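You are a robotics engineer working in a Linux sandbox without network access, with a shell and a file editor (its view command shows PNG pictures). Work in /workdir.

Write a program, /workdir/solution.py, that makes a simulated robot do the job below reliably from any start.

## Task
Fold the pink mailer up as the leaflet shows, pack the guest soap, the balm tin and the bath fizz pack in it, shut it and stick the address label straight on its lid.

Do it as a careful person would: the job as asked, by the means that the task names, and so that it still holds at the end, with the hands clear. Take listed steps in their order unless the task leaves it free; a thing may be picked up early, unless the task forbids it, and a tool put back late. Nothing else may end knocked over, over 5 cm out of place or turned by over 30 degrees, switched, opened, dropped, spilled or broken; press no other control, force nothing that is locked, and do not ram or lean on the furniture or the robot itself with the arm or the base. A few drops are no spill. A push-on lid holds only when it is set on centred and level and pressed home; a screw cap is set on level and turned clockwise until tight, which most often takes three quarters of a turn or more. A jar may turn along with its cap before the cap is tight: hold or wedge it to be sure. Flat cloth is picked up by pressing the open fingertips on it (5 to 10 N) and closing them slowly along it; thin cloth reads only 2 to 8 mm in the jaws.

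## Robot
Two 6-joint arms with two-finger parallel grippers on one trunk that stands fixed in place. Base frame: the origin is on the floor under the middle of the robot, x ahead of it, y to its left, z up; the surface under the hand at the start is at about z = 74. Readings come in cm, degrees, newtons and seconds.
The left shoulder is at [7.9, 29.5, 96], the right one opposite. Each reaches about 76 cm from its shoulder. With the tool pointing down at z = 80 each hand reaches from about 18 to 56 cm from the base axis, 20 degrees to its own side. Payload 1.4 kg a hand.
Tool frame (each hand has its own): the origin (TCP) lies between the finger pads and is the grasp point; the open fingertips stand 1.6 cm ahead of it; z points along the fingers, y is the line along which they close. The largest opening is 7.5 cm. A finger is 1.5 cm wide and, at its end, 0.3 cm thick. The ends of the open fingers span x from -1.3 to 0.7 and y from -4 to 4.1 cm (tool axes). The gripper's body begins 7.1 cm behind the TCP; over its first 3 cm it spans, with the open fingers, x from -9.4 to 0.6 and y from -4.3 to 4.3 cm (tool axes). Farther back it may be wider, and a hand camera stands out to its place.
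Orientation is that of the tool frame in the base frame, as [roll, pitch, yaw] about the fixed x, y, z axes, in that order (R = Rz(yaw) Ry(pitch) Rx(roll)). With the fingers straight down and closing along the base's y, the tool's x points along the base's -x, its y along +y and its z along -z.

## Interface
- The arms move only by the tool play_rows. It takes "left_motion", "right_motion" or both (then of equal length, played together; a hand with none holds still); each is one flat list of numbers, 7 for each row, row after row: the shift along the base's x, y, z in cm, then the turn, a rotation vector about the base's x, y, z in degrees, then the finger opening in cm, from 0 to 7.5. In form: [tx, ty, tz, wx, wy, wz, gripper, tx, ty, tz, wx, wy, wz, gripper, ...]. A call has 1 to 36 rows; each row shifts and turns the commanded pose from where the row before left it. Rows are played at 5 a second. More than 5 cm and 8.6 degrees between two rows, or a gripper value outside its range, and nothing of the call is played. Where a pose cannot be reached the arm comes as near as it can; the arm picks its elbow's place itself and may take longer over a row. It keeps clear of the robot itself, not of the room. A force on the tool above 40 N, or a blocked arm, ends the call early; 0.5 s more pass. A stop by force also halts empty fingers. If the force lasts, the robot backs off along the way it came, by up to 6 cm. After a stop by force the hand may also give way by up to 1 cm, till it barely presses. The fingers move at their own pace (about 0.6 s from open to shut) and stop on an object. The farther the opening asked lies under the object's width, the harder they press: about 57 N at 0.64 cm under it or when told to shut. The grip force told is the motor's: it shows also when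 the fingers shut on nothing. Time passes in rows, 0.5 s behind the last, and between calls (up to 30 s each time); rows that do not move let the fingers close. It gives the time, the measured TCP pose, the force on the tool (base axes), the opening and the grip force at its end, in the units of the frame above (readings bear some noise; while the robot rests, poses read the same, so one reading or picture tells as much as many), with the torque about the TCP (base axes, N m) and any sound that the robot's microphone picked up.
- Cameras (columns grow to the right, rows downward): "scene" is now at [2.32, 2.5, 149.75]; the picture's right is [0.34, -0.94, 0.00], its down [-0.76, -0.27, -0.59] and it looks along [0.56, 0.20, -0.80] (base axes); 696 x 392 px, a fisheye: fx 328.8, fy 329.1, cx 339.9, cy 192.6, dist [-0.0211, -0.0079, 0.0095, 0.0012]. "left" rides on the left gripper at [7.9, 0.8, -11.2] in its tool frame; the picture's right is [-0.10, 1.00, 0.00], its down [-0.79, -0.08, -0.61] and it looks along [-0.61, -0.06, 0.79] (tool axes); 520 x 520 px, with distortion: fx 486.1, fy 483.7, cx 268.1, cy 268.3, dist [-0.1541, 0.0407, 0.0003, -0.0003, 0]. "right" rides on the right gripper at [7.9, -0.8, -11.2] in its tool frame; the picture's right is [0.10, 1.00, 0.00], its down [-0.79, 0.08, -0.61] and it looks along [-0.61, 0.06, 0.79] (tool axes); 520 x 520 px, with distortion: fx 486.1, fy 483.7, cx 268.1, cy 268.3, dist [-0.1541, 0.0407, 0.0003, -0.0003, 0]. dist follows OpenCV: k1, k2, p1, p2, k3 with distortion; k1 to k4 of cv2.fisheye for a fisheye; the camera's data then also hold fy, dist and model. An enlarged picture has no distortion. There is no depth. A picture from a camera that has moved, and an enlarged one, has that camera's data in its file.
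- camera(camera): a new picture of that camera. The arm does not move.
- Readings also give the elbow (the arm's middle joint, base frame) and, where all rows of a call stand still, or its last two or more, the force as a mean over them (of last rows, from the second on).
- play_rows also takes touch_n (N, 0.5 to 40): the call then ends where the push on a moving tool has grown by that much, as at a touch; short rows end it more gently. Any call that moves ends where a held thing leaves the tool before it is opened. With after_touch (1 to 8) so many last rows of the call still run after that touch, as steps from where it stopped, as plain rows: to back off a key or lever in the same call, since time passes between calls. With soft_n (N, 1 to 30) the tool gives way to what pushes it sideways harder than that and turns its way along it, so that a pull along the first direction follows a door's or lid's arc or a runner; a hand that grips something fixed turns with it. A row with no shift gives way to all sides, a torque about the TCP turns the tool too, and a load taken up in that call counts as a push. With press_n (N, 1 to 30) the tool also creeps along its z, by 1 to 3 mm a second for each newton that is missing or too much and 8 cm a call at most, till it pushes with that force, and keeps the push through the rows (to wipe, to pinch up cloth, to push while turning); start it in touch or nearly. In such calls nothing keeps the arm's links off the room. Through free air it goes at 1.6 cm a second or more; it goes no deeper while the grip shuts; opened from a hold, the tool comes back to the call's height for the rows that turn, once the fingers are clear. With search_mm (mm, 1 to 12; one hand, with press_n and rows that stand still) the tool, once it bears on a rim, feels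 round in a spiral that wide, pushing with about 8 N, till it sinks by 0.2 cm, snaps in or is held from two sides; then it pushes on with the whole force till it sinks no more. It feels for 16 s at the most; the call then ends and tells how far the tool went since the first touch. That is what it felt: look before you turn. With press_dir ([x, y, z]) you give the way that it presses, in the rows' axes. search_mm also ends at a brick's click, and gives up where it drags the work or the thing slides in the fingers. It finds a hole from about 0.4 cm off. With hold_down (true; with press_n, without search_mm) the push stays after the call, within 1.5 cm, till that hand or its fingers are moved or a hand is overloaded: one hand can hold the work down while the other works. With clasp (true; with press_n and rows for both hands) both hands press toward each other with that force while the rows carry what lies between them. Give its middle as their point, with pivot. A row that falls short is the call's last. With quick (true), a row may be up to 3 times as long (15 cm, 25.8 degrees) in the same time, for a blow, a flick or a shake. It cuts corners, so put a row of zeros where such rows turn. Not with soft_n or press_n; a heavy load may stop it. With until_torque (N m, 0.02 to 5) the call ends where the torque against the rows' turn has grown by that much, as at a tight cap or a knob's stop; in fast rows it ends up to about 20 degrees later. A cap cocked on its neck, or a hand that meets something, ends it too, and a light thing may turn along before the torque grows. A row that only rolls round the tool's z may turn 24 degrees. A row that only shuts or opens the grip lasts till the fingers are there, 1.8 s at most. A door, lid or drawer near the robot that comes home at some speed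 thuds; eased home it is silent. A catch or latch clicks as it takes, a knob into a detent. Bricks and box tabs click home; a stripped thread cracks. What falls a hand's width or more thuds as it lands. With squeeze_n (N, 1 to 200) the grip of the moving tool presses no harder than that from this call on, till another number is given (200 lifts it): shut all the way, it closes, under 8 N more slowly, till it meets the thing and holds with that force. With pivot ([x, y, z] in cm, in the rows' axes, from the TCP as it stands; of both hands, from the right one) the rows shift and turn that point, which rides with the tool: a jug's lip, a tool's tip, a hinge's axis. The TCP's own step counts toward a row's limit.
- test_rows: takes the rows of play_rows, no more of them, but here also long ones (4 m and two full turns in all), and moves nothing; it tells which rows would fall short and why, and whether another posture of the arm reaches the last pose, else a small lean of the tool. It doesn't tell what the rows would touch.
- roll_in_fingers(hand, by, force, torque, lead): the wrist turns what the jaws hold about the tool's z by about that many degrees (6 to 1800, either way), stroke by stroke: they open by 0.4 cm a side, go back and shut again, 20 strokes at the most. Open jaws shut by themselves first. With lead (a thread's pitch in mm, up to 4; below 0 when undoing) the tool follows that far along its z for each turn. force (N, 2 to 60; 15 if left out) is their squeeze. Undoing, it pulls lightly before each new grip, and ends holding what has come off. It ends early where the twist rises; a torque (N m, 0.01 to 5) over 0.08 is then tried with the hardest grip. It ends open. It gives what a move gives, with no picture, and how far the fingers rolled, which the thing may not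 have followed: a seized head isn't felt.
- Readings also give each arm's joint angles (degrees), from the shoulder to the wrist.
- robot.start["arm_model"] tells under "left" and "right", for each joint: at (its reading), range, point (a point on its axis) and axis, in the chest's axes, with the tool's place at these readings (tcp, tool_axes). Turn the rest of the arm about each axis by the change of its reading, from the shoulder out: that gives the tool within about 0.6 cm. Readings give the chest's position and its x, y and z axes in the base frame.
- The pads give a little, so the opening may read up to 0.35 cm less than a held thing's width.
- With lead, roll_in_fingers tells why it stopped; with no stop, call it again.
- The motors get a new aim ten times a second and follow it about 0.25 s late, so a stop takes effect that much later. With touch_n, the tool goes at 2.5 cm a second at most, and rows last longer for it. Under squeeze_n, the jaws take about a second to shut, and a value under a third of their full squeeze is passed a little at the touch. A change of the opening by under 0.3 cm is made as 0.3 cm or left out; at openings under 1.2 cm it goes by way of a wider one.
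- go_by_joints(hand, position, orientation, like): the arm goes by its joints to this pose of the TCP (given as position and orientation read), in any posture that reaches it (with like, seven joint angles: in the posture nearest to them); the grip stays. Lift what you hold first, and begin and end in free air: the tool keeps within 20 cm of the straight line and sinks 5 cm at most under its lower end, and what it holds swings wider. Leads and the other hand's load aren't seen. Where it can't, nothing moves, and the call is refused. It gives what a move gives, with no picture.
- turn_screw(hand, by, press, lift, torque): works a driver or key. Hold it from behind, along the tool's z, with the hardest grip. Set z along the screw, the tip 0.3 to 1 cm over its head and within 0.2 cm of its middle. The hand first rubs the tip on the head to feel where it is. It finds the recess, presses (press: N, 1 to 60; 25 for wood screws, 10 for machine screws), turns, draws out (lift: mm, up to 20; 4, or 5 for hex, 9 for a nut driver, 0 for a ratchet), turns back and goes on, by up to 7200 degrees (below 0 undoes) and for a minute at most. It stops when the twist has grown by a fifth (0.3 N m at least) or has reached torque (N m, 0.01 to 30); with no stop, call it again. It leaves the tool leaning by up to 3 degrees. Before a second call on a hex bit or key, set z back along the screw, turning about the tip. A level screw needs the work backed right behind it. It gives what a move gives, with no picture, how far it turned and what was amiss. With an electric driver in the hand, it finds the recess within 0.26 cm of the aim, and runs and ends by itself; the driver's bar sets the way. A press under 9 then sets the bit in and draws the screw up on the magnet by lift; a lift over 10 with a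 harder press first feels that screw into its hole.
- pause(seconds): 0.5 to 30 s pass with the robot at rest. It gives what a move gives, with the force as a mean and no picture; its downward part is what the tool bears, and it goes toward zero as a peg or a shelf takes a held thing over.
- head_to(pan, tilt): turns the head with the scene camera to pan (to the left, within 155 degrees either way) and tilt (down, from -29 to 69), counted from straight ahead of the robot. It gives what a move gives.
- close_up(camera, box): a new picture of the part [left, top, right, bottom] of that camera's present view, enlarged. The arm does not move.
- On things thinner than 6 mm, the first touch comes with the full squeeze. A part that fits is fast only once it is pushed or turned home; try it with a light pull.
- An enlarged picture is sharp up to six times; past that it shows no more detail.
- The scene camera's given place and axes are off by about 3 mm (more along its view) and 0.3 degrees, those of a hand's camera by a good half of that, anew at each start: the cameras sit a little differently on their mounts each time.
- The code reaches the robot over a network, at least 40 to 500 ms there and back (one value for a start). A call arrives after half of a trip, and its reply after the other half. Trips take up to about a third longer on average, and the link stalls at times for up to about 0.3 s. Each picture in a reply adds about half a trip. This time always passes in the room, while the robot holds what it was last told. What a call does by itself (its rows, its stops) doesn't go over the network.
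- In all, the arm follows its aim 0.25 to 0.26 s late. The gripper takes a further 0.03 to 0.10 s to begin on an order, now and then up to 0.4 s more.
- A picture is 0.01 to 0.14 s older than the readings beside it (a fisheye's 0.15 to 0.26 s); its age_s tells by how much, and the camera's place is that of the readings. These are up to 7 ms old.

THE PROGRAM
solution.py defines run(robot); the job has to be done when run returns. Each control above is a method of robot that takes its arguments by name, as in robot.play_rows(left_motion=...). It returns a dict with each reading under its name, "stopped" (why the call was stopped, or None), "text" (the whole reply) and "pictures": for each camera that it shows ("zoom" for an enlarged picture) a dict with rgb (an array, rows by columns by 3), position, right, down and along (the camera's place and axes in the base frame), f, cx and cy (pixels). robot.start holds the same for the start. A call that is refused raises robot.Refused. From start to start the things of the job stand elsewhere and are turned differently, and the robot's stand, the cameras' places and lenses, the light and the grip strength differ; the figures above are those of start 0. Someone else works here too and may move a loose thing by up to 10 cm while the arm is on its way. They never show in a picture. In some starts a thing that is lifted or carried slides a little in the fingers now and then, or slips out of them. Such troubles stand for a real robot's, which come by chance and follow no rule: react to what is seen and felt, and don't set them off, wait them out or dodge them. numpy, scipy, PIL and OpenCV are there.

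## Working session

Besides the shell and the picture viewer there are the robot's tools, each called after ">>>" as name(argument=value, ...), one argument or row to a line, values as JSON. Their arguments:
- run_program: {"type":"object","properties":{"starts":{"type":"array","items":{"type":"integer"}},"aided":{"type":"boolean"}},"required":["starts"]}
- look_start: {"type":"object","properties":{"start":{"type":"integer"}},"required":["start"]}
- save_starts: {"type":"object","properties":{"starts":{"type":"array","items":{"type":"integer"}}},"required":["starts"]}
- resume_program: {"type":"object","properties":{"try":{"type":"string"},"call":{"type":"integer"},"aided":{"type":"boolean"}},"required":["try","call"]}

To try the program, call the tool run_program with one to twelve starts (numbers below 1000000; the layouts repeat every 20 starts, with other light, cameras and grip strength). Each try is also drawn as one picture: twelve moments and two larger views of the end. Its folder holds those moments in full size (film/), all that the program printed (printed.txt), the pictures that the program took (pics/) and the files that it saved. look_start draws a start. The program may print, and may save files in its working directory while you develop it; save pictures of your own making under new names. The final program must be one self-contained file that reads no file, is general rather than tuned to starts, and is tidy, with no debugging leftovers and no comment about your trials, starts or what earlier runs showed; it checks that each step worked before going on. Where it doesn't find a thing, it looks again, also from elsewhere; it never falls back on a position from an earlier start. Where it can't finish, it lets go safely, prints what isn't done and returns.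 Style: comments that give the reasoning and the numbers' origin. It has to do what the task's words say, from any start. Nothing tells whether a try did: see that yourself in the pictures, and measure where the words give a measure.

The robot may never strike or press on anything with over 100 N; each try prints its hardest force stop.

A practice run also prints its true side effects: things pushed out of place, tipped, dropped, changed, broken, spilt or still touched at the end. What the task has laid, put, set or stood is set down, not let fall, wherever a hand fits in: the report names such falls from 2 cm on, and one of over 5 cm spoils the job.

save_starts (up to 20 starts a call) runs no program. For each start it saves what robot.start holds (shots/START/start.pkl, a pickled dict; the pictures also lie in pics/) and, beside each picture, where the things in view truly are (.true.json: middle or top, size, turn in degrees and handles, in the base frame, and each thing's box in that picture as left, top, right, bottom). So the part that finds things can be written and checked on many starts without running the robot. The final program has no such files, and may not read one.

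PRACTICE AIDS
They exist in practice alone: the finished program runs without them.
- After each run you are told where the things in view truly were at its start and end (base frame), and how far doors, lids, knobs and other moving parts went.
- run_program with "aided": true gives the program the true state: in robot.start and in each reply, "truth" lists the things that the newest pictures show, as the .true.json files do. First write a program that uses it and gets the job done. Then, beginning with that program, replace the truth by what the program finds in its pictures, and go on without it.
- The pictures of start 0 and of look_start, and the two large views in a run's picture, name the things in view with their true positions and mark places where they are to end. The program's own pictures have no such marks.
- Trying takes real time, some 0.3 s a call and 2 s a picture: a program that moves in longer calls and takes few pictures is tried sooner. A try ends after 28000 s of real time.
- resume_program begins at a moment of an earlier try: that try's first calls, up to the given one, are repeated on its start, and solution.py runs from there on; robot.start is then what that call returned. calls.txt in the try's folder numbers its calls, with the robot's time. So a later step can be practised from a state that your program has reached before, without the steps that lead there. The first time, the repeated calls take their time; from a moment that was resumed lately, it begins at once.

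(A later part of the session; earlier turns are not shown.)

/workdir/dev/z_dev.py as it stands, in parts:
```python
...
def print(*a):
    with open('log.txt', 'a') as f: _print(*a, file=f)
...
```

>>> run_program(
  starts=[11,5,3,8,0,9,10,17],
  aided=true,
)

```text
start 11: the program ran to its end; ended at 464 s after 222 calls; force stops 0; side effects: none; picture: runs/101_start11/film.png
truly, at the start (base frame, cm): pink mailer middle [33.3, 1.5, 74.1], turned -95.0 degrees; guest soap middle [45.3, 34.4, 75.9], turned -127.0 degrees; pink mailer inside top [33.7, 1.5, 74.3], turned -95.0 degrees; balm tin middle [51.6, 29.7, 75.8], turned -127.0 degrees; bath fizz pack middle [57.8, 25.0, 76.0], turned -127.0 degrees; address label middle [50.7, -42.9, 81.5], turned -78.0 degrees; pink mailer right outer wall middle [32.3, -9.9, 74.1], turned to -0.0 degrees (shut 90.0, open 0.0); pink mailer right wall top middle [32.1, -12.9, 74.1], turned to 0.0 degrees (shut 90.0, open 0.0); pink mailer right inner wall middle [31.8, -15.8, 74.1], turned to 0.0 degrees (shut 90.0, open 0.0); pink mailer right front ear middle [24.2, -8.7, 74.1], turned to -0.0 degrees (shut 90.0, open 0.0); pink mailer right back ear middle [40.5, -10.1, 74.1], turned to 0.0 degrees (shut 90.0, open 0.0); pink mailer front wall middle [25.1, 2.3, 74.1], turned to -0.0 degrees (shut 90.0, open 0.0); pink mailer back wall middle [41.6, 0.8, 74.1], turned to -0.0 degrees (shut 90.0, open 0.0); pink mailer right lid wing middle [49.0, -9.5, 74.1], turned to 0.0 degrees (shut 90.0, open 0.0); pink mailer lid middle [49.7, 0.1, 74.1], turned to -0.0 degrees (shut 90.0, open 0.0); pink mailer left outer wall middle [34.3, 13.0, 74.1], turned to -0.0 degrees (shut 90.0, open 0.0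)
truly, at the end (base frame, cm): pink mailer middle [39.7, -2.4, 74.1], turned -94.0 degrees; pink mailer inside top [40.1, -2.4, 74.3], turned -94.0 degrees; address label middle [50.7, -42.9, 81.5], turned -78.0 degrees; label feeder middle [54.4, -42.2, 77.7], turned -78.0 degrees; gift board middle [51.6, 29.7, 74.4], turned -127.0 degrees; pink mailer right inner wall middle [38.4, -19.8, 74.3], turned to 0.1 degrees (shut 90.0, open 0.0); pink mailer right wall top middle [38.7, -16.9, 74.2], turned to 0.3 degrees (shut 90.0, open 0.0); pink mailer left inner wall middle [41.0, 15.0, 74.2], turned to -0.0 degrees (shut 90.0, open 0.0); pink mailer right front ear middle [33.2, -10.4, 77.7], turned to 91.1 degrees (shut 90.0, open 0.0); pink mailer right outer wall middle [38.9, -13.9, 74.2], turned to 0.7 degrees (shut 90.0, open 0.0); pink mailer left front ear middle [33.0, 9.1, 75.8], turned to -1.5 degrees (shut 90.0, open 0.0); pink mailer left wall top middle [40.8, 12.0, 74.2], turned to -0.0 degrees (shut 90.0, open 0.0); pink mailer right back ear middle [45.2, -11.5, 77.7], turned to 87.0 degrees (shut 90.0, open 0.0)
truly, parts that move: pink mailer right outer wall turns from 90 (shut) to 0 (open) degrees: -0 at the start, -0 to 1.2 on the way, 0.7 at the end; pink mailer right wall top turns from 90 (shut) to 0 (open) degrees: 0 at the start, 0 to 0.3 on the way, 0.3 at the end; pink mailer right inner wall turns from 90 (shut) to 0 (open) degrees: 0 at the start, 0 to 0.1 on the way, 0.1 at the end; pink mailer right front ear turns from 90 (shut) to 0 (open) degrees: -0 at the start, -6.3 to 172 on the way, 91.1 at the end; pink mailer right back ear turns from 90 (shut) to 0 (open) degrees: 0 at the start, 0 to 170.5 on the way, 87 at the end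; pink mailer front wall turns from 90 (shut) to 0 (open) degrees: -0 at the start, -0 to 137.7 on the way, 41.7 at the end; pink mailer back wall turns from 90 (shut) to 0 (open) degrees: -0 at the start, -0 to 85.3 on the way, 38.6 at the end; pink mailer right lid wing turns from 90 (shut) to 0 (open) degrees: 0 at the start, 0 to 0 on the way, 0 at the end

start 5: the program ran to its end; ended at 727 s after 291 calls; force stops 0; side effects: none; picture: runs/101_start5/film.png
truly, at the start (base frame, cm): pink mailer middle [40.2, -1.0, 74.1], turned -87.0 degrees; guest soap middle [48.1, 23.7, 75.9], turned -64.0 degrees; pink mailer inside top [40.6, -1.0, 74.3], turned -87.0 degrees; balm tin middle [55.1, 27.2, 75.8], turned -64.0 degrees; bath fizz pack middle [62.1, 30.6, 76.0], turned -64.0 degrees; pink mailer right front ear middle [32.6, -12.3, 74.1], turned to -0.0 degrees (shut 90.0, open 0.0); pink mailer front wall middle [32.0, -1.4, 74.1], turned to 0.0 degrees (shut 90.0, open 0.0); pink mailer right outer wall middle [40.7, -12.5, 74.1], turned to -0.0 degrees (shut 90.0, open 0.0); pink mailer right wall top middle [40.9, -15.5, 74.1], turned to 0.0 degrees (shut 90.0, open 0.0); pink mailer right inner wall middle [41.0, -18.4, 74.1], turned to 0.0 degrees (shut 90.0, open 0.0); pink mailer left front ear middle [31.6, 9.6, 74.1], turned to -0.0 degrees (shut 90.0, open 0.0); pink mailer right back ear middle [48.9, -11.6, 74.1], turned to 0.0 degrees (shut 90.0, open 0.0); pink mailer left outer wall middle [39.7, 10.5, 74.1], turned to -0.0 degrees (shut 90.0, open 0.0); pink mailer back wall middle [48.5, -0.7, 74.1], turned to -0.0 degrees (shut 90.0, open 0.0); pink mailer left wall top middle [39.6, 13.5, 74.1], turned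 to 0.0 degrees (shut 90.0, open 0.0); pink mailer left inner wall middle [39.5, 16.4, 74.1], turned to 0.0 degrees (shut 90.0, open 0.0)
truly, at the end (base frame, cm): pink mailer middle [39.0, -3.8, 74.1], turned -79.0 degrees; pink mailer inside top [39.4, -3.8, 74.3], turned -79.0 degrees; address label middle [48.3, -43.4, 81.5], turned -80.0 degrees; label feeder middle [52.1, -42.7, 77.7], turned -80.0 degrees; pink mailer right wall top middle [41.4, -15.8, 78.5], turned to 47.2 degrees (shut 90.0, open 0.0); pink mailer right inner wall middle [40.9, -13.5, 79.9], turned to 60.0 degrees (shut 90.0, open 0.0); pink mailer right front ear middle [37.4, -12.8, 76.8], turned to 90.5 degrees (shut 90.0, open 0.0); pink mailer right outer wall middle [41.1, -14.2, 76.2], turned to 49.3 degrees (shut 90.0, open 0.0); pink mailer left inner wall middle [35.6, 13.2, 74.2], turned to 0.1 degrees (shut 90.0, open 0.0); gift board middle [55.1, 27.2, 74.4], turned -64.0 degrees; pink mailer left wall top middle [36.2, 10.4, 74.2], turned to -0.1 degrees (shut 90.0, open 0.0)
truly, parts that move: pink mailer right front ear turns from 90 (shut) to 0 (open) degrees: -0 at the start, -26.4 to 172 on the way, 90.5 at the end; pink mailer front wall turns from 90 (shut) to 0 (open) degrees: 0 at the start, 0 to 145.8 on the way, 85.7 at the end; pink mailer right outer wall turns from 90 (shut) to 0 (open) degrees: -0 at the start, -0 to 90.5 on the way, 49.3 at the end; pink mailer right wall top turns from 90 (shut) to 0 (open) degrees: 0 at the start, -0.1 to 97.8 on the way, 47.2 at the end; pink mailer right inner wall turns from 90 (shut) to 0 (open) degrees: 0 at the start, 0 to 111.3 on the way, 60 at the end; pink mailer left front ear turns from 90 (shut) to 0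 (open) degrees: -0 at the start, -26.4 to 172 on the way, 95.2 at the end; pink mailer right back ear turns from 90 (shut) to 0 (open) degrees: 0 at the start, 0 to 172 on the way, 90 at the end; pink mailer left outer wall turns from 90 (shut) to 0 (open) degrees: -0 at the start, -0 to 7.5 on the way, 0.6 at the end

start 3: the program ran to its end; ended at 587 s after 238 calls; force stops 0; side effects: none; picture: runs/101_start3/film.png
truly, at the start (base frame, cm): pink mailer middle [40.4, 3.2, 74.1], turned -57.0 degrees; guest soap middle [41.5, 27.7, 75.9], turned -25.0 degrees; pink mailer inside top [40.7, 3.4, 74.3], turned -57.0 degrees; balm tin middle [44.8, 34.8, 75.8], turned -25.0 degrees; bath fizz pack middle [48.1, 41.9, 76.0], turned -25.0 degrees; address label middle [40.2, -42.4, 81.5], turned -69.0 degrees; pink mailer front wall middle [33.4, -1.4, 74.1], turned to 0.0 degrees (shut 90.0, open 0.0); pink mailer right front ear middle [39.5, -10.5, 74.1], turned to -0.0 degrees (shut 90.0, open 0.0); pink mailer left front ear middle [27.5, 7.9, 74.1], turned to -0.0 degrees (shut 90.0, open 0.0); pink mailer right outer wall middle [46.7, -6.4, 74.1], turned to -0.0 degrees (shut 90.0, open 0.0); pink mailer right wall top middle [48.3, -8.9, 74.1], turned to 0.0 degrees (shut 90.0, open 0.0); pink mailer left outer wall middle [34.0, 12.8, 74.1], turned to -0.0 degrees (shut 90.0, open 0.0); pink mailer right inner wall middle [49.9, -11.4, 74.1], turned to 0.0 degrees (shut 90.0, open 0.0); pink mailer left wall top middle [32.4, 15.3, 74.1], turned to 0.0 degrees (shut 90.0, open 0.0); pink mailer back wall middle [47.3, 7.7, 74.1], turned to -0.0 degrees (shut 90.0, open 0.0); pink mailer left inner wall middle [30.8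, 17.7, 74.1], turned to 0.0 degrees (shut 90.0, open 0.0)
truly, at the end (base frame, cm): pink mailer middle [38.5, -0.6, 74.1], turned -88.0 degrees; pink mailer inside top [38.9, -0.6, 74.3], turned -88.0 degrees; address label middle [40.2, -42.4, 81.5], turned -69.0 degrees; label feeder middle [43.7, -41.1, 77.7], turned -69.0 degrees; pink mailer right inner wall middle [39.2, -18.0, 74.3], turned to 0.2 degrees (shut 90.0, open 0.0); pink mailer right wall top middle [39.1, -15.1, 74.2], turned to 0.4 degrees (shut 90.0, open 0.0); pink mailer left inner wall middle [37.9, 16.8, 74.2], turned to -0.0 degrees (shut 90.0, open 0.0); pink mailer right front ear middle [32.7, -9.1, 77.6], turned to 96.1 degrees (shut 90.0, open 0.0); pink mailer right outer wall middle [39.0, -12.1, 74.2], turned to 0.7 degrees (shut 90.0, open 0.0); pink mailer left wall top middle [38.0, 13.9, 74.2], turned to -0.1 degrees (shut 90.0, open 0.0); pink mailer left front ear middle [30.5, 10.0, 75.6], turned to -1.5 degrees (shut 90.0, open 0.0); pink mailer left outer wall middle [38.1, 10.9, 74.2], turned to 0.1 degrees (shut 90.0, open 0.0); pink mailer right back ear middle [45.0, -8.9, 77.6], turned to 90.4 degrees (shut 90.0, open 0.0)
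truly, parts that move: pink mailer front wall turns from 90 (shut) to 0 (open) degrees: 0 at the start, 0 to 141.8 on the way, 37.5 at the end; pink mailer right front ear turns from 90 (shut) to 0 (open) degrees: -0 at the start, -14.9 to 172 on the way, 96.1 at the end; pink mailer left front ear turns from 90 (shut) to 0 (open) degrees: -0 at the start, -14.9 to 1.4 on the way, -1.5 at the end; pink mailer right outer wall turns from 90 (shut) to 0 (open) degrees: -0 at the start, -0 to 1 on the way, 0.7 at the end; pink mailer right wall top turns from 90 (shut) to 0 (open) degrees: 0 at the start, 0 to 0.4 on the way, 0.4 at the end; pink mailer left outer wall turns from 90 (shut) to 0 (open) degrees: -0 at the start, -0 to 1 on the way, 0.1 at the end; pink mailer right inner wall turns from 90 (shut) to 0 (open) degrees: 0 at the start, 0 to 0.2 on the way, 0.2 at the end; pink mailer left wall top turns from 90 (shut) to 0 (open) degrees: 0 at the start, -0.1 to 0.1 on the way, -0.1 at the end

start 8: the program ran to its end; ended at 709 s after 306 calls; force stops 2, the hardest at 51 N; side effects: none; picture: runs/101_start8/film.png
truly, at the start (base frame, cm): pink mailer middle [39.9, 10.6, 74.1], turned -79.0 degrees; guest soap middle [46.0, 48.1, 75.9], turned 107.0 degrees; pink mailer inside top [40.3, 10.7, 74.3], turned -79.0 degrees; balm tin middle [38.5, 45.9, 75.8], turned 106.0 degrees; bath fizz pack middle [31.0, 43.7, 76.0], turned 107.0 degrees; address label middle [37.1, -31.7, 81.5], turned -55.0 degrees; label feeder middle [40.2, -29.5, 77.7], turned -55.0 degrees; pink mailer left inner wall middle [36.7, 27.7, 74.1], turned to 0.0 degrees (shut 90.0, open 0.0); gift board middle [38.5, 45.9, 74.4], turned 107.0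 degrees; pink mailer left wall top middle [37.3, 24.9, 74.1], turned to 0.0 degrees (shut 90.0, open 0.0); pink mailer left outer wall middle [37.8, 21.9, 74.1], turned to -0.0 degrees (shut 90.0, open 0.0); pink mailer left front ear middle [29.9, 19.9, 74.1], turned to -0.0 degrees (shut 90.0, open 0.0); pink mailer left back ear middle [45.9, 22.9, 74.1], turned to 0.0 degrees (shut 90.0, open 0.0); pink mailer left lid wing middle [54.4, 23.1, 74.1], turned to 0.0 degrees (shut 90.0, open 0.0); pink mailer front wall middle [31.8, 9.1, 74.1], turned to 0.0 degrees (shut 90.0, open 0.0); pink mailer back wall middle [48.1, 12.2, 74.1], turned to -0.0 degrees (shut 90.0, open 0.0)
truly, at the end (base frame, cm): pink mailer middle [37.0, -1.6, 76.9], turned -67.0 degrees; pink mailer inside top [37.4, -1.4, 76.8], turned -67.0 degrees; address label middle [37.1, -31.7, 81.5], turned -55.0 degrees; label feeder middle [40.2, -29.5, 77.7], turned -55.0 degrees; pink mailer left inner wall middle [30.2, 14.5, 76.9], turned to -0.1 degrees (shut 90.0, open 0.0); pink mailer left wall top middle [31.4, 11.8, 76.9], turned to -0.1 degrees (shut 90.0, open 0.0); pink mailer right front ear middle [38.6, -9.7, 80.7], turned to 98.5 degrees (shut 90.0, open 0.0); pink mailer right wall top middle [43.7, -12.0, 80.8], turned to 30.4 degrees (shut 90.0, open 0.0); pink mailer right outer wall middle [42.0, -10.9, 78.7], turned to 51.2 degrees (shut 90.0, open 0.0); pink mailer left outer wall middle [32.5, 9.0, 76.9], turned to 0.1 degrees (shut 90.0, open 0.0); pink mailer right inner wall middle [43.6, -9.7, 82.3], turned to 66.1 degrees (shut 90.0, open 0.0); pink mailer left front ear middle [32.2, 5.4, 80.8], turned to 94.7 degrees (shut 90.0, open 0.0)
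truly, parts that move: pink mailer left inner wall turns from 90 (shut) to 0 (open) degrees: 0 at the start, -0.1 to 0.1 on the way, -0.1 at the end; pink mailer left wall top turns from 90 (shut) to 0 (open) degrees: 0 at the start, -0.1 to 0.1 on the way, -0.1 at the end; pink mailer left outer wall turns from 90 (shut) to 0 (open) degrees: -0 at the start, -0 to 7.2 on the way, 0.1 at the end; pink mailer left front ear turns from 90 (shut) to 0 (open) degrees: -0 at the start, -27.9 to 172 on the way, 94.7 at the end; pink mailer left back ear turns from 90 (shut) to 0 (open) degrees: 0 at the start, 0 to 170.2 on the way, 87.6 at the end; pink mailer left lid wing turns from 90 (shut) to 0 (open) degrees: 0 at the start, 0 to 0 on the way, -0 at the end; pink mailer front wall turns from 90 (shut) to 0 (open) degrees: 0 at the start, 0 to 146.8 on the way, 86.9 at the end; pink mailer back wall turns from 90 (shut) to 0 (open) degrees: -0 at the start, -0 to 88.4 on the way, 29.4 at the end

start 0: the program ran to its end; ended at 92 s after 62 calls; force stops 0; side effects: none; picture: runs/101_start0/film.png
truly, at the start (base frame, cm): pink mailer middle [34.4, -7.5, 74.1], turned -92.0 degrees; guest soap middle [44.9, 43.3, 75.9], turned -178.0 degrees; pink mailer inside top [34.8, -7.5, 74.3], turned -92.0 degrees; balm tin middle [45.1, 35.5, 75.8], turned -178.0 degrees; bath fizz pack middle [45.4, 27.7, 76.0], turned -178.0 degrees; address label middle [45.2, -35.6, 81.5], turned -78.0 degrees; pink mailer front wall middle [26.2, -7.2, 74.1], turned to 0.0 degrees (shut 90.0, open 0.0); pink mailer left inner wall middle [35.1, 9.9, 74.1], turned to 0.0 degrees (shut 90.0, open 0.0); pink mailer right front ear middle [25.9, -18.1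, 74.1], turned to -0.0 degrees (shut 90.0, open 0.0); pink mailer left wall top middle [35.0, 7.0, 74.1], turned to 0.0 degrees (shut 90.0, open 0.0); pink mailer left front ear middle [26.7, 3.8, 74.1], turned to -0.0 degrees (shut 90.0, open 0.0); gift board middle [45.1, 35.5, 74.4], turned -178.0 degrees; pink mailer right outer wall middle [34.0, -19.0, 74.1], turned to -0.0 degrees (shut 90.0, open 0.0); pink mailer left outer wall middle [34.9, 4.0, 74.1], turned to -0.0 degrees (shut 90.0, open 0.0); pink mailer right wall top middle [33.9, -22.0, 74.1], turned to 0.0 degrees (shut 90.0, open 0.0); pink mailer back wall middle [42.8, -7.8, 74.1], turned to -0.0 degrees (shut 90.0, open 0.0)
truly, at the end (base frame, cm): pink mailer middle [34.4, -7.5, 74.1], turned -92.0 degrees; pink mailer inside top [34.8, -7.5, 74.3], turned -92.0 degrees; address label middle [45.2, -35.6, 81.5], turned -78.0 degrees; pink mailer right inner wall middle [33.8, -24.9, 74.1], turned to 0.0 degrees (shut 90.0, open 0.0); label feeder middle [48.9, -34.8, 77.7], turned -78.0 degrees; pink mailer right wall top middle [33.9, -22.0, 74.1], turned to 0.0 degrees (shut 90.0, open 0.0); pink mailer right front ear middle [25.9, -18.1, 74.1], turned to -0.0 degrees (shut 90.0, open 0.0); pink mailer right outer wall middle [34.0, -19.0, 74.1], turned to -0.0 degrees (shut 90.0, open 0.0); pink mailer right back ear middle [42.2, -18.7, 74.1], turned to 0.0 degrees (shut 90.0, open 0.0); pink mailer left inner wall middle [35.1, 9.9, 74.1], turned to 0.0 degrees (shut 90.0, open 0.0)
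truly, parts that move: pink mailer front wall turns from 90 (shut) to 0 (open) degrees: 0 at the start, 0 to 0 on the way, 0 at the end; pink mailer left inner wall turns from 90 (shut) to 0 (open) degrees: 0 at the start, 0 to 0 on the way, 0 at the end; pink mailer right front ear turns from 90 (shut) to 0 (open) degrees: -0 at the start, -0 to -0 on the way, -0 at the end; pink mailer left wall top turns from 90 (shut) to 0 (open) degrees: 0 at the start, 0 to 0 on the way, 0 at the end; pink mailer left front ear turns from 90 (shut) to 0 (open) degrees: -0 at the start, -0 to -0 on the way, -0 at the end; pink mailer right outer wall turns from 90 (shut) to 0 (open) degrees: -0 at the start, -0 to -0 on the way, -0 at the end; pink mailer left outer wall turns from 90 (shut) to 0 (open) degrees: -0 at the start, -0 to -0 on the way, -0 at the end; pink mailer right wall top turns from 90 (shut) to 0 (open) degrees: 0 at the start, 0 to 0 on the way, 0 at the end

start 9: the program ran to its end; ended at 585 s after 243 calls; force stops 1, the hardest at 50 N; side effects: none; picture: runs/101_start9/film.png
truly, at the start (base frame, cm): pink mailer middle [37.9, -1.9, 74.1], turned -98.0 degrees; guest soap middle [55.3, 22.2, 75.9], turned 57.0 degrees; pink mailer inside top [38.3, -2.0, 74.3], turned -98.0 degrees; balm tin middle [48.8, 26.4, 75.8], turned 57.0 degrees; bath fizz pack middle [42.2, 30.6, 76.0], turned 57.0 degrees; address label middle [35.3, -47.5, 81.5], turned -62.0 degrees; pink mailer right front ear middle [28.3, -11.7, 74.1], turned to -0.0 degrees (shut 90.0, open 0.0); pink mailer right outer wall middle [36.3, -13.3, 74.1], turned to -0.0 degrees (shut 90.0, open 0.0); pink mailer right wall top middle [35.9, -16.3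, 74.1], turned to 0.0 degrees (shut 90.0, open 0.0); pink mailer right inner wall middle [35.5, -19.2, 74.1], turned to 0.0 degrees (shut 90.0, open 0.0); pink mailer front wall middle [29.7, -0.8, 74.1], turned to 0.0 degrees (shut 90.0, open 0.0); pink mailer right back ear middle [44.5, -13.9, 74.1], turned to 0.0 degrees (shut 90.0, open 0.0); pink mailer back wall middle [46.1, -3.1, 74.1], turned to -0.0 degrees (shut 90.0, open 0.0); pink mailer right lid wing middle [53.0, -13.7, 74.1], turned to 0.0 degrees (shut 90.0, open 0.0); pink mailer left front ear middle [31.3, 10.1, 74.1], turned to -0.0 degrees (shut 90.0, open 0.0); pink mailer left outer wall middle [39.5, 9.5, 74.1], turned to -0.0 degrees (shut 90.0, open 0.0)
truly, at the end (base frame, cm): pink mailer middle [36.6, 69.7, 6.7], turned 54.0 degrees; address label middle [35.3, -47.5, 81.5], turned -62.0 degrees; label feeder middle [38.7, -45.7, 77.7], turned -62.0 degrees
truly, parts that move: pink mailer right front ear turns from 90 (shut) to 0 (open) degrees: -0 at the start, -10.4 to 170 on the way, 91.1 at the end; pink mailer right outer wall turns from 90 (shut) to 0 (open) degrees: -0 at the start, -0 to 1 on the way, 0 at the end; pink mailer right wall top turns from 90 (shut) to 0 (open) degrees: 0 at the start, -0.1 to 0 on the way, -0 at the end; pink mailer right inner wall turns from 90 (shut) to 0 (open) degrees: 0 at the start, 0 to 0 on the way, -0 at the end; pink mailer front wall turns from 90 (shut) to 0 (open) degrees: 0 at the start, 0 to 139.6 on the way, 76.8 at the end; pink mailer right back ear turns from 90 (shut) to 0 (open) degrees: 0 at the start, 0 to 170.8 on the way, 86.9 at the end; pink mailer back wall turns from 90 (shut) to 0 (open) degrees: -0 at the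 start, -0 to 89.1 on the way, 39 at the end; pink mailer right lid wing turns from 90 (shut) to 0 (open) degrees: 0 at the start, 0 to 0 on the way, 0 at the end

start 10: the program ran to its end; ended at 580 s after 228 calls; force stops 0; side effects: none; picture: runs/101_start10/film.png
truly, at the start (base frame, cm): pink mailer middle [33.3, 0.8, 74.1], turned -117.0 degrees; guest soap middle [58.3, 33.1, 75.9], turned 93.0 degrees; pink mailer inside top [33.6, 0.6, 74.3], turned -117.0 degrees; balm tin middle [50.5, 32.8, 75.8], turned 93.0 degrees; bath fizz pack middle [42.7, 32.5, 76.0], turned 93.0 degrees; address label middle [38.2, -34.5, 81.5], turned -54.0 degrees; pink mailer right outer wall middle [28.1, -9.5, 74.1], turned to -0.0 degrees (shut 90.0, open 0.0); pink mailer right back ear middle [35.6, -12.7, 74.1], turned to 0.0 degrees (shut 90.0, open 0.0); pink mailer right wall top middle [26.8, -12.2, 74.1], turned to 0.0 degrees (shut 90.0, open 0.0); pink mailer right inner wall middle [25.4, -14.8, 74.1], turned to 0.0 degrees (shut 90.0, open 0.0); pink mailer back wall middle [40.7, -3.0, 74.1], turned to -0.0 degrees (shut 90.0, open 0.0); pink mailer right front ear middle [21.0, -5.3, 74.1], turned to -0.0 degrees (shut 90.0, open 0.0); pink mailer right lid wing middle [43.7, -15.3, 74.1], turned to 0.0 degrees (shut 90.0, open 0.0); gift board middle [50.5, 32.8, 74.4], turned 93.0 degrees; pink mailer left inner wall middle [41.1, 16.3, 74.1], turned to 0.0 degrees (shut 90.0, open 0.0); pink mailer front wall middle [25.9, 4.5, 74.1], turned to 0.0 degrees (shut 90.0, open 0.0)
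truly, at the end (base frame, cm): pink mailer middle [38.0, -0.5, 74.1], turned -90.0 degrees; pink mailer inside top [38.4, -0.5, 74.3], turned -90.0 degrees; address label middle [38.2, -34.5, 81.5], turned -54.0 degrees; label feeder middle [41.2, -32.2, 77.7], turned -54.0 degrees; pink mailer right inner wall middle [38.2, -17.9, 74.3], turned to 0.1 degrees (shut 90.0, open 0.0); pink mailer left inner wall middle [37.9, 16.9, 74.2], turned to -0.1 degrees (shut 90.0, open 0.0); pink mailer right wall top middle [38.1, -15.0, 74.2], turned to 0.3 degrees (shut 90.0, open 0.0); pink mailer right front ear middle [32.0, -9.1, 77.7], turned to 90.0 degrees (shut 90.0, open 0.0); pink mailer left wall top middle [37.9, 14.0, 74.2], turned to -0.1 degrees (shut 90.0, open 0.0); pink mailer left front ear middle [30.3, 10.4, 75.7], turned to -1.5 degrees (shut 90.0, open 0.0); pink mailer right outer wall middle [38.1, -12.0, 74.2], turned to 0.7 degrees (shut 90.0, open 0.0); pink mailer left outer wall middle [37.9, 11.0, 74.2], turned to 0.1 degrees (shut 90.0, open 0.0)
truly, parts that move: pink mailer right outer wall turns from 90 (shut) to 0 (open) degrees: -0 at the start, -0 to 1 on the way, 0.7 at the end; pink mailer right back ear turns from 90 (shut) to 0 (open) degrees: 0 at the start, 0 to 168.8 on the way, 89.3 at the end; pink mailer right wall top turns from 90 (shut) to 0 (open) degrees: 0 at the start, 0 to 0.3 on the way, 0.3 at the end; pink mailer right inner wall turns from 90 (shut) to 0 (open) degrees: 0 at the start, 0 to 0.1 on the way, 0.1 at the end; pink mailer back wall turns from 90 (shut) to 0 (open) degrees: -0 at the start, -0 to 83.6 on the way, 37.4 at the end; pink mailer right front ear turns from 90 (shut) to 0 (open) degrees: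 -0 at the start, -0 to 172 on the way, 90 at the end; pink mailer right lid wing turns from 90 (shut) to 0 (open) degrees: 0 at the start, 0 to 0 on the way, 0 at the end; pink mailer left inner wall turns from 90 (shut) to 0 (open) degrees: 0 at the start, -0.1 to 0 on the way, -0.1 at the end

start 17: the program ran to its end; ended at 598 s after 305 calls; force stops 0; side effects: none; picture: runs/101_start17/film.png
truly, at the start (base frame, cm): pink mailer middle [35.4, -3.0, 74.1], turned -102.0 degrees; guest soap middle [37.2, 29.3, 75.9], turned -81.0 degrees; pink mailer inside top [35.8, -3.1, 74.3], turned -102.0 degrees; balm tin middle [44.9, 30.6, 75.8], turned -81.0 degrees; bath fizz pack middle [52.6, 31.8, 76.0], turned -81.0 degrees; address label middle [41.2, -44.3, 81.5], turned -120.0 degrees; pink mailer right front ear middle [25.2, -12.1, 74.1], turned to -0.0 degrees (shut 90.0, open 0.0); pink mailer front wall middle [27.4, -1.3, 74.1], turned to 0.0 degrees (shut 90.0, open 0.0); pink mailer right outer wall middle [33.1, -14.3, 74.1], turned to -0.0 degrees (shut 90.0, open 0.0); pink mailer right wall top middle [32.5, -17.2, 74.1], turned to 0.0 degrees (shut 90.0, open 0.0); pink mailer left inner wall middle [39.0, 14.0, 74.1], turned to 0.0 degrees (shut 90.0, open 0.0); pink mailer right inner wall middle [31.9, -20.1, 74.1], turned to 0.0 degrees (shut 90.0, open 0.0); gift board middle [44.9, 30.6, 74.4], turned -81.0 degrees; pink mailer left wall top middle [38.4, 11.1, 74.1], turned to 0.0 degrees (shut 90.0, open 0.0); pink mailer left front ear middle [29.7, 9.4, 74.1], turned to -0.0 degrees (shut 90.0, open 0.0); pink mailer left outer wall middle [37.8, 8.2, 74.1], turned to -0.0 degrees (shut 90.0, open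 0.0)
truly, at the end (base frame, cm): pink mailer middle [43.2, 1.1, 74.1], turned -80.0 degrees; pink mailer inside top [43.5, 1.2, 74.3], turned -80.0 degrees; address label middle [41.2, -44.3, 81.5], turned -120.0 degrees; label feeder middle [44.5, -46.1, 77.7], turned -120.0 degrees; pink mailer left inner wall middle [40.2, 18.3, 74.2], turned to 0.0 degrees (shut 90.0, open 0.0); pink mailer left wall top middle [40.7, 15.4, 74.2], turned to -0.1 degrees (shut 90.0, open 0.0); pink mailer left front ear middle [34.3, 10.7, 76.3], turned to -4.2 degrees (shut 90.0, open 0.0); pink mailer left outer wall middle [41.2, 12.4, 74.2], turned to 0.1 degrees (shut 90.0, open 0.0); pink mailer right wall top middle [45.2, -10.9, 78.7], turned to 22.1 degrees (shut 90.0, open 0.0)
truly, parts that move: pink mailer right front ear turns from 90 (shut) to 0 (open) degrees: -0 at the start, -18 to 172 on the way, 87.6 at the end; pink mailer front wall turns from 90 (shut) to 0 (open) degrees: 0 at the start, 0 to 142.6 on the way, 60.6 at the end; pink mailer right outer wall turns from 90 (shut) to 0 (open) degrees: -0 at the start, -1.4 to 93.9 on the way, 90.1 at the end; pink mailer right wall top turns from 90 (shut) to 0 (open) degrees: 0 at the start, -0.7 to 46.8 on the way, 22.1 at the end; pink mailer left inner wall turns from 90 (shut) to 0 (open) degrees: 0 at the start, 0 to 0.1 on the way, 0 at the end; pink mailer right inner wall turns from 90 (shut) to 0 (open) degrees: 0 at the start, -0.6 to 110.8 on the way, 65.1 at the end; pink mailer left wall top turns from 90 (shut) to 0 (open) degrees: 0 at the start, -0.1 to 0.1 on the way, -0.1 at the end; pink mailer left front ear turns from 90 (shut) to 0 (open) degrees: -0 at the start, -18 to 1.3 on the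 way, -4.2 at the end
```

```bash
cd /workdir; for d in runs/101_*; do cp $d/ck_survey.pkl shots/$(( ${d##*start} % 20 ))/survey.pkl; done; cat > S <<'E'
#!/usr/bin/env python3
# S run-prefix : events of a batch; angles at the ends of stages
import sys,re,glob
for d in sorted(glob.glob(f'/workdir/runs/{sys.argv[1]}*')):
    old={}; new={}; out=['#### '+d.split('/')[-1]]
    for l in open(d+'/log.txt'):
        l=l.strip()
        if re.match(r'\d+ @',l): new={k:int(v) for k,v in re.findall(r'(\w+)[=~](-?\d+)',l)}; n=l.split()[0]
        elif re.match(r'\d+ [lr]\[|(left|right) True|nominal|confirm|== x_|.*heard: click, click',l): pass
        elif l.startswith('=='):
            out.append(f"<{l.split()[1]} {l.split()[4]} "+' '.join(f'{k}{v}' for k,v in new.items() if abs(v-old.get(k,0))>4 and k[-1] not in 'oit')+'>'); old=new
        else: out.append('\n  '+re.sub(r'[~^]{4,} ?|np.int64| \(the readings.*','',l)[:170]+'\n')
    print(' '.join(out).replace('\n \n','\n').replace(' >','>'))
E
./S 101
```

```text
#### 101_start0 <calibrate 33> 
  <run_path>.Failed: the address label is not to be seen

#### 101_start10 <calibrate 33> <survey 43> <back_ears 103 LBe90 RBe90> 
  SEE 155 [-0.1 -0.1  0.1] front:61>76
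  SEE 161 [-0.2 -0.2  0.4] front:61>76
  SEE 164 [-0.2  0.  -0.6] front:61>76
  SEE 181 [ 0.  -0.1  0.4] left front ear:-0>-18
  SEE 183 [-0.2 -0.1  1.1] left front ear:-0>-18 front:49>76
  SEE 189 [-0.  -0.1 -0.4] left front ear:-0>-18 front:49>76
  SEE 192 [ 0.  -0.  -0.4] left front ear:-0>-18 front:49>76
  SEE 202 [-0.1 -0.1  0.1] left front ear:-2>-30
  SEE 204 [ 0.  -0.1  0.1] left front ear:-2>-30 front:41>76
  SEE 214 [-0.2 -0.3  1.1] left front ear:-2>-22
  SEE 216 [-0.2 -0.1  0.6] left front ear:-2>-22 front:40>76
  SEE 226 [-0.  -0.1  0.6] left front ear:-2>-26
  <run_path>.Failed: could not fold the left front ear

#### 101_start11 <calibrate 33> <survey 43> <back_ears 85 LBe88 RBe88> 
  SEE 162 [-0.   0.2 -0.9] right front ear:91>86
  SEE 170 [0.1 0.  0.1] back:39>34
  SEE 183 [0.  0.  0.1] left front ear:-1>-31
  SEE 185 [0.1 0.1 0.1] left front ear:-1>-31 front:46>80
  SEE 195 [0.1 0.  0.1] left front ear:-2>-38
  SEE 197 [0.  0.  0.1] left front ear:-2>-38 front:44>80
  SEE 208 [0.  0.  0.1] left front ear:-2>-28
  SEE 210 [-0.1  0.   0.1] left front ear:-2>-28 front:42>80
  SEE 220 [-0.   0.  -0.2] left front ear:-2>-25
  <run_path>.Failed: could not fold the left front ear

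#### 101_start17 <calibrate 33> <survey 43> <back_ears 94 LBe89 RBe88> 
  SEE 149 [ 0.1  0.1 -0.1] front:68>84
  SEE 164 [-0.2  0.1 -0.1] left front ear:-4>120
 <front 164 B33 F61 RFe93> 
  SEE 166 [-0.2  0.1 -0.1] front:61>84
  SEE 171 [-0.1  0.1 -0.6] front:60>84
  !! 172 ['left hand out of reach, approached as far as the arm can: row 18 (row 18: the arm would meet the other arm; short by 0.8 cm and 1.0 degrees)']
  roll the side walls: a move ended early: the arm would meet the other arm
  !! 199 ['stopped in row 1 (right hand): the held thing left the tool; the commanded pose is now the measured one']
  roll the side walls: the side wall is not in the fingers
  SEE 219 [1.3 0.3 0.4] right top:22>84
  SEE 221 [1.2 0.3 0.9] front:60>44 back:43>64
  SEE 226 [ 1.3  0.2 -0.1] front:60>44 back:67>74
  roll the side walls: the side wall is not in the fingers
  SEE 246 [0.7 0.3 0.9] right top:22>54
  SEE 248 [0.6 0.3 0.9] back:45>60
  SEE 253 [ 0.7  0.  -0.1]
  roll the side walls: the side wall is not in the fingers
  SEE 273 [0.7 0.1 0.9] right inner:65>40 right top:22>53
  SEE 275 [0.6 0.1 0.9] back:44>61
  SEE 280 [ 0.6  0.2 -0.1]
  !! 286 ['stopped in row 2 (right hand): the held thing left the tool; the commanded pose is now the measured one']
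  roll the side walls: the side wall is not in the fingers
  SEE 303 [0.8 0.1 1.4] right top:22>64
  <run_path>.Failed: could not roll the side walls

#### 101_start3 <calibrate 33> <survey 44> <back_ears 113 LBe90 RBe91> 
  SEE 165 [-0.   0.  -0.5] front:66>83
  SEE 171 [-0.   0.2 -0.3] front:66>83
  SEE 174 [ 0.   0.1 -0.3] front:66>83
  SEE 193 [-0.3 -0.1 -0. ] front:40>83 left front ear:0>-25
  SEE 199 [-0.1  0.1 -0.5] front:40>83 left front ear:0>-25
  SEE 202 [-0.2  0.1 -0.5] front:40>83 left front ear:0>-25
  SEE 212 [-0.1  0.2 -0. ] left front ear:-2>-30
  SEE 214 [-0.1  0.2 -0. ] front:38>83 left front ear:-2>-30
  SEE 224 [-0.1  0.1 -0. ] left front ear:-2>-30
  SEE 226 [-0.1  0.1 -0. ] front:38>83 left front ear:-2>-30
  SEE 236 [-0.1  0.1 -0. ] left front ear:-2>-30
  <run_path>.Failed: could not fold the left front ear

#### 101_start5 <calibrate 33> <survey 43> <back_ears 103 LBe91 RBe90> 
  best front 1.4 (38.0, -4.0, 0, 'right') {'board': 0.2}
  best front 1.4 (38.0, -4.0, 0, 'right') {'board': 0.2}
  SEE 119 [-0.   0.   0.5] back:38>32
  SEE 155 [-0.   0.   0.8] front:69>86
 <front 166 B33 F69 LFe95 RFe91> 
  best walls 1.1 (41.0, -2.0, 0, 'right') {'board': 0.2}
  SEE 168 [-0.   0.   0.8] front:69>86
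  SEE 173 [-0.2 -0.1  0.8] front:69>86
  SEE 175 [-0.  -0.   0.3] front:69>86
  !! 176 ['the left forearm leant on something, up to 11 N', 'stopped in row 17 (right hand): the arm was blocked; the commanded pose is now the measured one']
  roll the side walls: a move ended early: stopped in row 17 (right hand): the arm was blocked; the commanded pose is now the measured one
  roll the side walls: the tabs did not click
  SEE 213 [-0.1  0.1 -0.2] right front ear:89>77 right top:44>50
  roll the side walls: the tabs did not click
  SEE 238 [-0.1 -0.1 -0.2] right inner:60>50 right top:47>58
  roll the side walls: the tabs did not click
  SEE 263 [-0.1  0.1  0.3] right front ear:90>82
  roll the side walls: the tabs did not click
  <run_path>.Failed: could not roll the side walls

#### 101_start8 <calibrate 33> <survey 43> 
  best back_ears 1.4 (((0, 14.5), (0, -14.5)), 115) {'clutter': 1.4}
 <back_ears 103 LBe88 RBe87> 
  SEE 173 [0.  0.  0.2] front:69>86
 <front 194 B37 F69 LFe96 RFe99> 
  best walls 2.3 (41.0, 6.0, 0, 'left') {'feeder': 0.8}
  SEE 196 [-0.1 -0.1  0.4] front:69>86
  SEE 201 [-0.1  0.   0.4] front:70>86
  roll the side walls: the tabs did not click
  roll the side walls: the tabs did not click
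  SEE 250 [4.2 1.1 0.4] left front ear:95>8 front:82>70
  SEE 252 [4.8 0.1 7.4] left front ear:95>8 front:86>70 right back ear:87>30 back:44>97
  SEE 257 [ 1.8  0.5 -1.6] left front ear:95>8 front:86>70 right back ear:87>30 back:42>4
  SEE 259 [ 1.8  0.2 -0.8] left front ear:95>8 front:86>70 right back ear:87>30 back:42>4
  best walls 4.6 (150, 25) {'clutter': 4.6}
  roll the side walls: the side wall is not in the fingers
  SEE 279 [1.1 0.  0.2] left front ear:95>8 right front ear:99>32 right outer:53>46 right top:28>82 right inner:66>61
  best walls 14.8 (47.0, -2.0, 10, 'left') {'feeder': 0.5, 'clutter': 3.7, 'table': 8.2}
  SEE 281 [ 1.1  0.  -0.3] left front ear:95>8 front:84>104 right back ear:87>-32 back:26>4
  !! 285 ['stopped in row 10 (left hand): the force on the tool passed its limit at 51 N
  roll the side walls: a move ended early: stopped in row 10 (left hand): the force on the tool passed its limit at 51 N
  SEE 291 [ 0.7 -0.1  0.7] right front ear:99>29 right outer:51>46 right top:28>60 right inner:66>60
  best walls 8.5 (41.0, 2.0, 0, 'right') {'clutter': 2.8, 'table': 4.8}
  SEE 293 [ 0.7 -0.2  0.9] front:84>53 right front ear:99>29 right top:28>60
  !! 297 ['stopped in row 7 (right hand): the force on the tool passed its limit at 42 N
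  roll the side walls: a move ended early: stopped in row 7 (right hand): the force on the tool passed its limit at 42 N
  SEE 304 [2.6 1.8 1.4] left front ear:95>8 right front ear:98>22 right outer:51>29 right top:30>14 right inner:66>106
  <run_path>.Failed: could not roll the side walls

#### 101_start9 <calibrate 33> <survey 44> 
  best back_ears 1.9 (((0, 14.5), (0, -14.5)), 115) {'clutter': 1.9}
 <back_ears 104 LBe90 RBe89> <front 177 B40 F71 LFe86 RFe92> 
  SEE 184 [-0.8  0.1  1.9]
  SEE 186 [-0.9  0.1  1.2]
  !! 187 ['right hand out of reach, approached as far as the arm can: row 19 (row 19: the arm would meet the other arm; short by 0.3 cm and 0.0 degrees)', 'the right forear
  !! 188 ['the right forearm leant on something, up to 6 N']
  roll the side walls: a move ended early: the arm would meet the other arm
  best walls 2.0 (41.0, 0.0, 0, 'left') {'board': 1.5}
  !! 196 ['stopped in row 7 (left hand): the force on the tool passed its limit at 50 N
  roll the side walls: a move ended early: stopped in row 7 (left hand): the force on the tool passed its limit at 50 N
  best walls 1.7 (41.0, 0.0, 0, 'left') {'board': 1.2}
  best walls 1.7 (150, 15) {'board': 1.4}
  !! 212 ['right hand out of reach, approached as far as the arm can: row 18 (row 18: the arm would meet the other arm; short by 1.7 cm and 2.0 degrees)', 'the right forear
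  !! 213 ['the right forearm leant on something, up to 11 N']
  roll the side walls: a move ended early: the arm would meet the other arm
  !! 214 ['the left forearm leant on something, up to 7 N']
  best walls 2.0 (41.0, 0.0, 0, 'left') {'board': 1.5}
  roll the side walls: the left back ear is not in the fingers
  SEE 228 [  8.9  11.3 -23.1] right front ear:91>20 left front ear:87>17 front:77>-14 back:39>60 left back ear:55>73
  !! 229 ['heard: thud']
  roll the side walls: the mailer is not to be seen
  far = Job.look(self, *loose) <run_path>.Failed: the mailer is not to be seen
cp: cannot stat 'runs/101_start0/ck_survey.pkl': No such file or directory
```

```bash
cd /workdir; for r in 101_start{11,5,3,8,9,10,17} 100_start{11,3,5}; do echo -n "$r: "; grep -E '^[0-9]+ ' runs/$r/log.txt | grep -oE '^[0-9]+| F=[0-9]+' | tr '\n' ' ' | python3 -c "
import sys,re
v=[(int(a),int(b)) for a,b in re.findall(r'(\d+)  F=(\d+)',sys.stdin.read())]
k=[i for i,x in enumerate(v) if x[1]>125][0]; o=[];p=0
for a,b in v[k:]:
    if abs(b-p)>1 and a<v[k][0]+50: o.append(f'{a}:{b}'); p=b
print(*o)"; done; ./P 101_start11 120 172 | cut -c1-150
```

```text
101_start11: 138:132 139:136 143:138 145:81 152:78 154:80 156:77 157:72 158:69 175:46 187:44
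101_start5: 133:134 134:141 135:144 136:146 137:85 144:72 145:74 149:64 150:69 157:78 159:80 160:78 161:59 162:55 163:69
101_start3: 142:130 143:140 144:142 145:83 152:74 153:76 157:63 158:52 159:45 160:66 176:25 178:19 179:25 181:17 187:40
101_start8: 146:138 147:144 148:146 151:86 158:74 159:76 163:67 168:69 177:72 184:74 188:61 189:59 190:55 191:69
101_start9: 136:137 137:140 138:81 154:76 159:72 168:75 172:70
101_start10: 133:131 135:76 142:73 143:75 146:71 147:66 148:55 149:49 150:61 166:29 168:31 170:41 171:27 177:49
101_start17: 124:140 126:142 130:84 137:75 138:77 142:70 143:65 144:68 151:26 152:28 153:24 154:26 155:34 156:24 157:20 159:40 160:61
100_start11: 133:137 134:144 135:150 136:161 137:84 144:80 158:76 163:74 176:84
100_start3: 153:138 154:144 155:149 156:159 157:86 164:79 166:81 170:79 178:76 184:74 196:86
100_start5: 142:127 143:140 144:147 149:143 151:85 156:76 157:78 159:80 160:77 161:64 162:59 163:56 164:48 165:68 172:77 176:74 186:77
120 r[-4.5 -4.9 1. ] e[-1.5 -1.2 -1.8] f[ 3.7 -3.5 4.4] w2.2/3
121 r[-4.5 -5.4 0.1] e[-2. -1.7 -2.2] f[ 2.9 -2.3 1.8] w2.2/2 box[ 1.3 -0.4 0.1] 6/0 F=70
122 r[-4.5 -5.4 0.1] e[-2.1 -1.7 -2. ] f[ 3.1 -1.5 -0.2] w2.2/2
123 r[-4.4 -5.3 0.2] e[-2. -1.6 -1.9] f[ 3.3 -1. -1.3] w2.2/1
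124 r[-1.8 -3. 10.3] e[-0.1 0.2 0.5] f[ 3.4 2.8 -5.4] w2.1/0 box[ 1.3 -0.3 0.1] 6/0 F=40
125 r[-14.6 -45.2 22.8] e[ 0. -0.1 0.4] f[-0.2 0.1 -2.5] w2.1/0
126 l[3.1 0.8 9. ] e[0.2 0.1 0.1] f[-0.2 -0.5 -1. ] w0.0/40
127 l[-12.2 46.7 22.4] e[ 0. -0.1 -0. ] f[-0.2 0.2 1.2] w0.0/39 box[ 1.3 -0.3 0.1] 6/0
128 @ 155 box[ 0.6 -0.4 0.1] -0/0
129 l[ 2.5 -0.1 7.8] e[-0. -0. 0.1] f[ 0.2 -0.2 -0.2] w0.0/40 box[ 0.6 -0.4 0.1] -0/0
130 @ 158 box[ 0.5 -0.4 0.1] -0/0
131 l[ 1.5 0.7 -0.5] e[-0.6 0.4 -0.8] f[ 0.6 0.3 -22.3] w0.0/40
132 r[-9.6 -3.1 2.3] e[-0.2 -0.1 -0.2] f[ 2.6 0.5 -4. ] w5.0/0
133 r[-7.7 -2.8 2.7] e[2. 0.9 1.6] f[ 5.5 0.7 -2.4] w5.0/1 box[ 0.5 -0.4 0.1] -0/0 F=53
134 r[-6.4 -3. 3.1] e[-0.2 0.7 -0.2] f[ 4.6 -1.5 -0.6] w4.0/2 box[ 0.5 -0.4 0.1] -0/0 F=73
135 r[-5.7 -3.1 3.2] e[-0.9 0.6 -0.2] f[ 4.4 -2.3 1.1] w3.2/2 box[ 0.5 -0.4 0.1] -0/0 F=87
136 r[-5. -3. 3.2] e[-0.7 0.7 -0.1] f[ 5.2 -1.8 -0.7] w2.8/2 box[ 0.5 -0.4 0.1] -0/0 F=99
137 r[-3.9 -3.1 2.8] e[-0.6 0.6 -0.2] f[ 3.4 -2.9 1. ] w2.3/2 box[ 0.5 -0.4 0.1] -0/0 F=120
138 r[-3.5 -3.2 2.3] e[-0.9 0.5 -0.1] f[ 4.4 -1.5 -3.3] w2.1/9 box[ 0.5 -0.4 0.1] -0/0 F=132
139 r[-3.4 -3.2 2.2] e[-1. 0.5 0.1] f[ 6.2 0.5 -8.9] w2.2/11 box[ 0.5 -0.4 0.1] -0/0 F=136
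140 r[-3.4 -3.1 2.2] e[-1. 0.6 0.1] f[ 7. 1. -10.6] w2.2/11 box[ 0.5 -0.4 0.1] -0/0 LFe=-4 RFe=-4
141 r[-3.4 -3.1 2.2] e[-1. 0.6 0.1] f[ 7.3 1.1 -11.3] w2.2/12
142 r[-3.3 -3.1 2.2] e[-1. 0.6 0.1] f[ 7.7 1.3 -12.3] w2.2/11 box[ 0.5 -0.4 0.1] -0/0
143 r[-3.3 -3.1 2.2] e[-0.9 0.6 0.1] f[ 7.9 1.2 -12.5] w2.2/11 box[ 0.5 -0.4 0.1] -0/0
144 r[-3.2 -3.2 2.2] e[-0.8 0.5 0.1] f[ 7.9 1.6 -13. ] w2.2/12
145 r[-1.2 -2.9 10.1] e[0.4 0.3 0.3] f[-0.9 -1.1 1.5] w2.0/0 box[ 0.5 -0.4 0.1] -0/0 F=81
146 r[-20.1 -43.3 22.6] e[-0.1 0. 0.2] f[-0. 0. -0.3] w2.0/0
147 l[2.2 0.2 9. ] e[ 0.3 -0.1 0.1] f[-0.1 -0.4 -0.3] w0.0/40 box[ 0.4 -0.3 0.1] -0/0
148 l[-8. 47.8 22.5] e[ 0. -0.1 0.1] f[-0.2 0.2 0.2] w0.0/40 box[ 0.4 -0.3 0.1] -0/0
149 @ 179 box[ 0.3 -0.4 0.1] -0/0
150 l[-4.4 3.9 7.4] e[-0.1 0.1 -0.2] f[ 0.4 -0.6 -0.8] w0.0/41 box[ 0.3 -0.4 0.1] -0/0
151 @ 182 box[ 0.4 -0.3 0.1] -0/0
152 l[-4.5 4.4 -0.1] e[-0.2 -0. -0.3] f[ 0.4 0.3 -16. ] w0.0/40 box[ 0.4 -0.3 0.1] -0/0 F=78
153 r[ -6.3 -11. 2. ] e[-2.3 0.5 0.2] f[ 3. -1.9 1.3] w0.0/42 box[ 0.6 -0. 0.1] 2/0 RFe=40
154 r[ -4.1 -10.5 2.3] e[-0.1 1.1 0.5] f[ 1.9 -0.9 -0.3] w0.0/42 box[0.9 0.1 0.1] 4/0 RFe=66
155 r[-2.9 -9.1 1.9] e[-0.7 0. 0.1] f[0.9 1.1 0.1] w0.0/42 box[0.9 0.1 0.1] 4/0 RFe=91
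156 r[-3. -7.1 1.7] e[-0.3 -0.5 -0.1] f[-0.1 2.5 -1.1] w0.0/43 box[0.9 0.1 0.1] 4/0 F=77 RFe=127
157 r[-4.5 -5.8 1.6] e[-0. -0.6 -0.2] f[-1. 2.7 -1.9] w0.0/42 box[0.9 0.1 0.1] 4/0 F=72 RFe=172
158 r[-4.6 -5.4 1.9] e[ 0.2 -0.3 0.1] f[-1.2 2.3 -3.4] w0.0/42 box[0.9 0.1 0.1] 4/0 F=69
159 r[ -2.4 -10.1 9.1] e[0.3 0.2 0.3] f[-0.4 -0.5 0.5] w0.0/42 box[0.9 0.1 0.1] 4/0 RFe=91
160 l[-4. 3.8 9.6] e[ 0.2 -0.1 0.3] f[ 0. -0.5 -1.3] w0.0/41 box[0.8 0.2 0.1] 4/0
161 l[-8.2 47.6 22.4] e[-0.1 -0.3 -0. ] f[-0.1 0.6 0.9] w0.0/40 r[-20.3 -43.4 22.5] e[-0.2 -0.1 0.1] f[0.4 0.4 0.9] w0.0/42 box[0.8 0.2 0.1] 4/0
   SEE 162 [-0.   0.2 -0.9] right front ear:91>86
162 @ 194 box[ 0.4 -0.6 0.1] 1/0
163 l[5.6 8.3 8.3] e[-0.1 -0.2 0. ] f[0.3 0.3 0.6] w3.5/0 box[ 0.4 -0.6 0.1] 1/0
164 @ 196 box[ 0.2 -0.5 0.1] 0/0
165 l[5.4 8.3 4.1] e[ 0. -0.1 0.2] f[0.2 0.2 0.2] w3.5/0 box[ 0.2 -0.5 0.1] 0/0
166 l[5.4 8.3 4.2] e[ 0. -0.2 0.3] f[ 0.2 0.1 -0.8] w0.2/55 box[ 0.2 -1. 0.2] 0/0 LBe=90
167 l[1.7 7.9 3.2] e[-0.3 0.2 -0.3] f[ 0.3 -0.1 0.8] w0.2/55 box[-1.3 -1.1 0.4] -8/2 B=85 LBe=86
168 l[5.1 6.7 4.8] e[ 0.3 -0.5 0.2] f[-0.1 0.5 -0.4] w0.2/55 box[-0.8 -1.8 0.5] -9/2 B=40
169 l[5. 8.2 7.1] e[-0.2 -0. -0.6] f[0.5 0. 0.4] w3.5/0 box[ 1.1 -1.5 0.2] 2/0
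   SEE 170 [0.1 0.  0.1] back:39>34
170 @ 203 box[ 0.3 -0.4 0.2] -0/0
171 l[-12.1 47.3 22.7] e[-0.4 -0.4 0.3] f[ 0.3 0.7 -2.9] w3.5/0 box[ 0.3 -0.4 0.2] -0/0
172 r[-4.7 -4.1 7.5] e[-0.3 -0.3 -0. ] f[ 0.9 1.4 -2.9] w0.0/42 box[ 0.3 -0.4 0.2] -0/0
```

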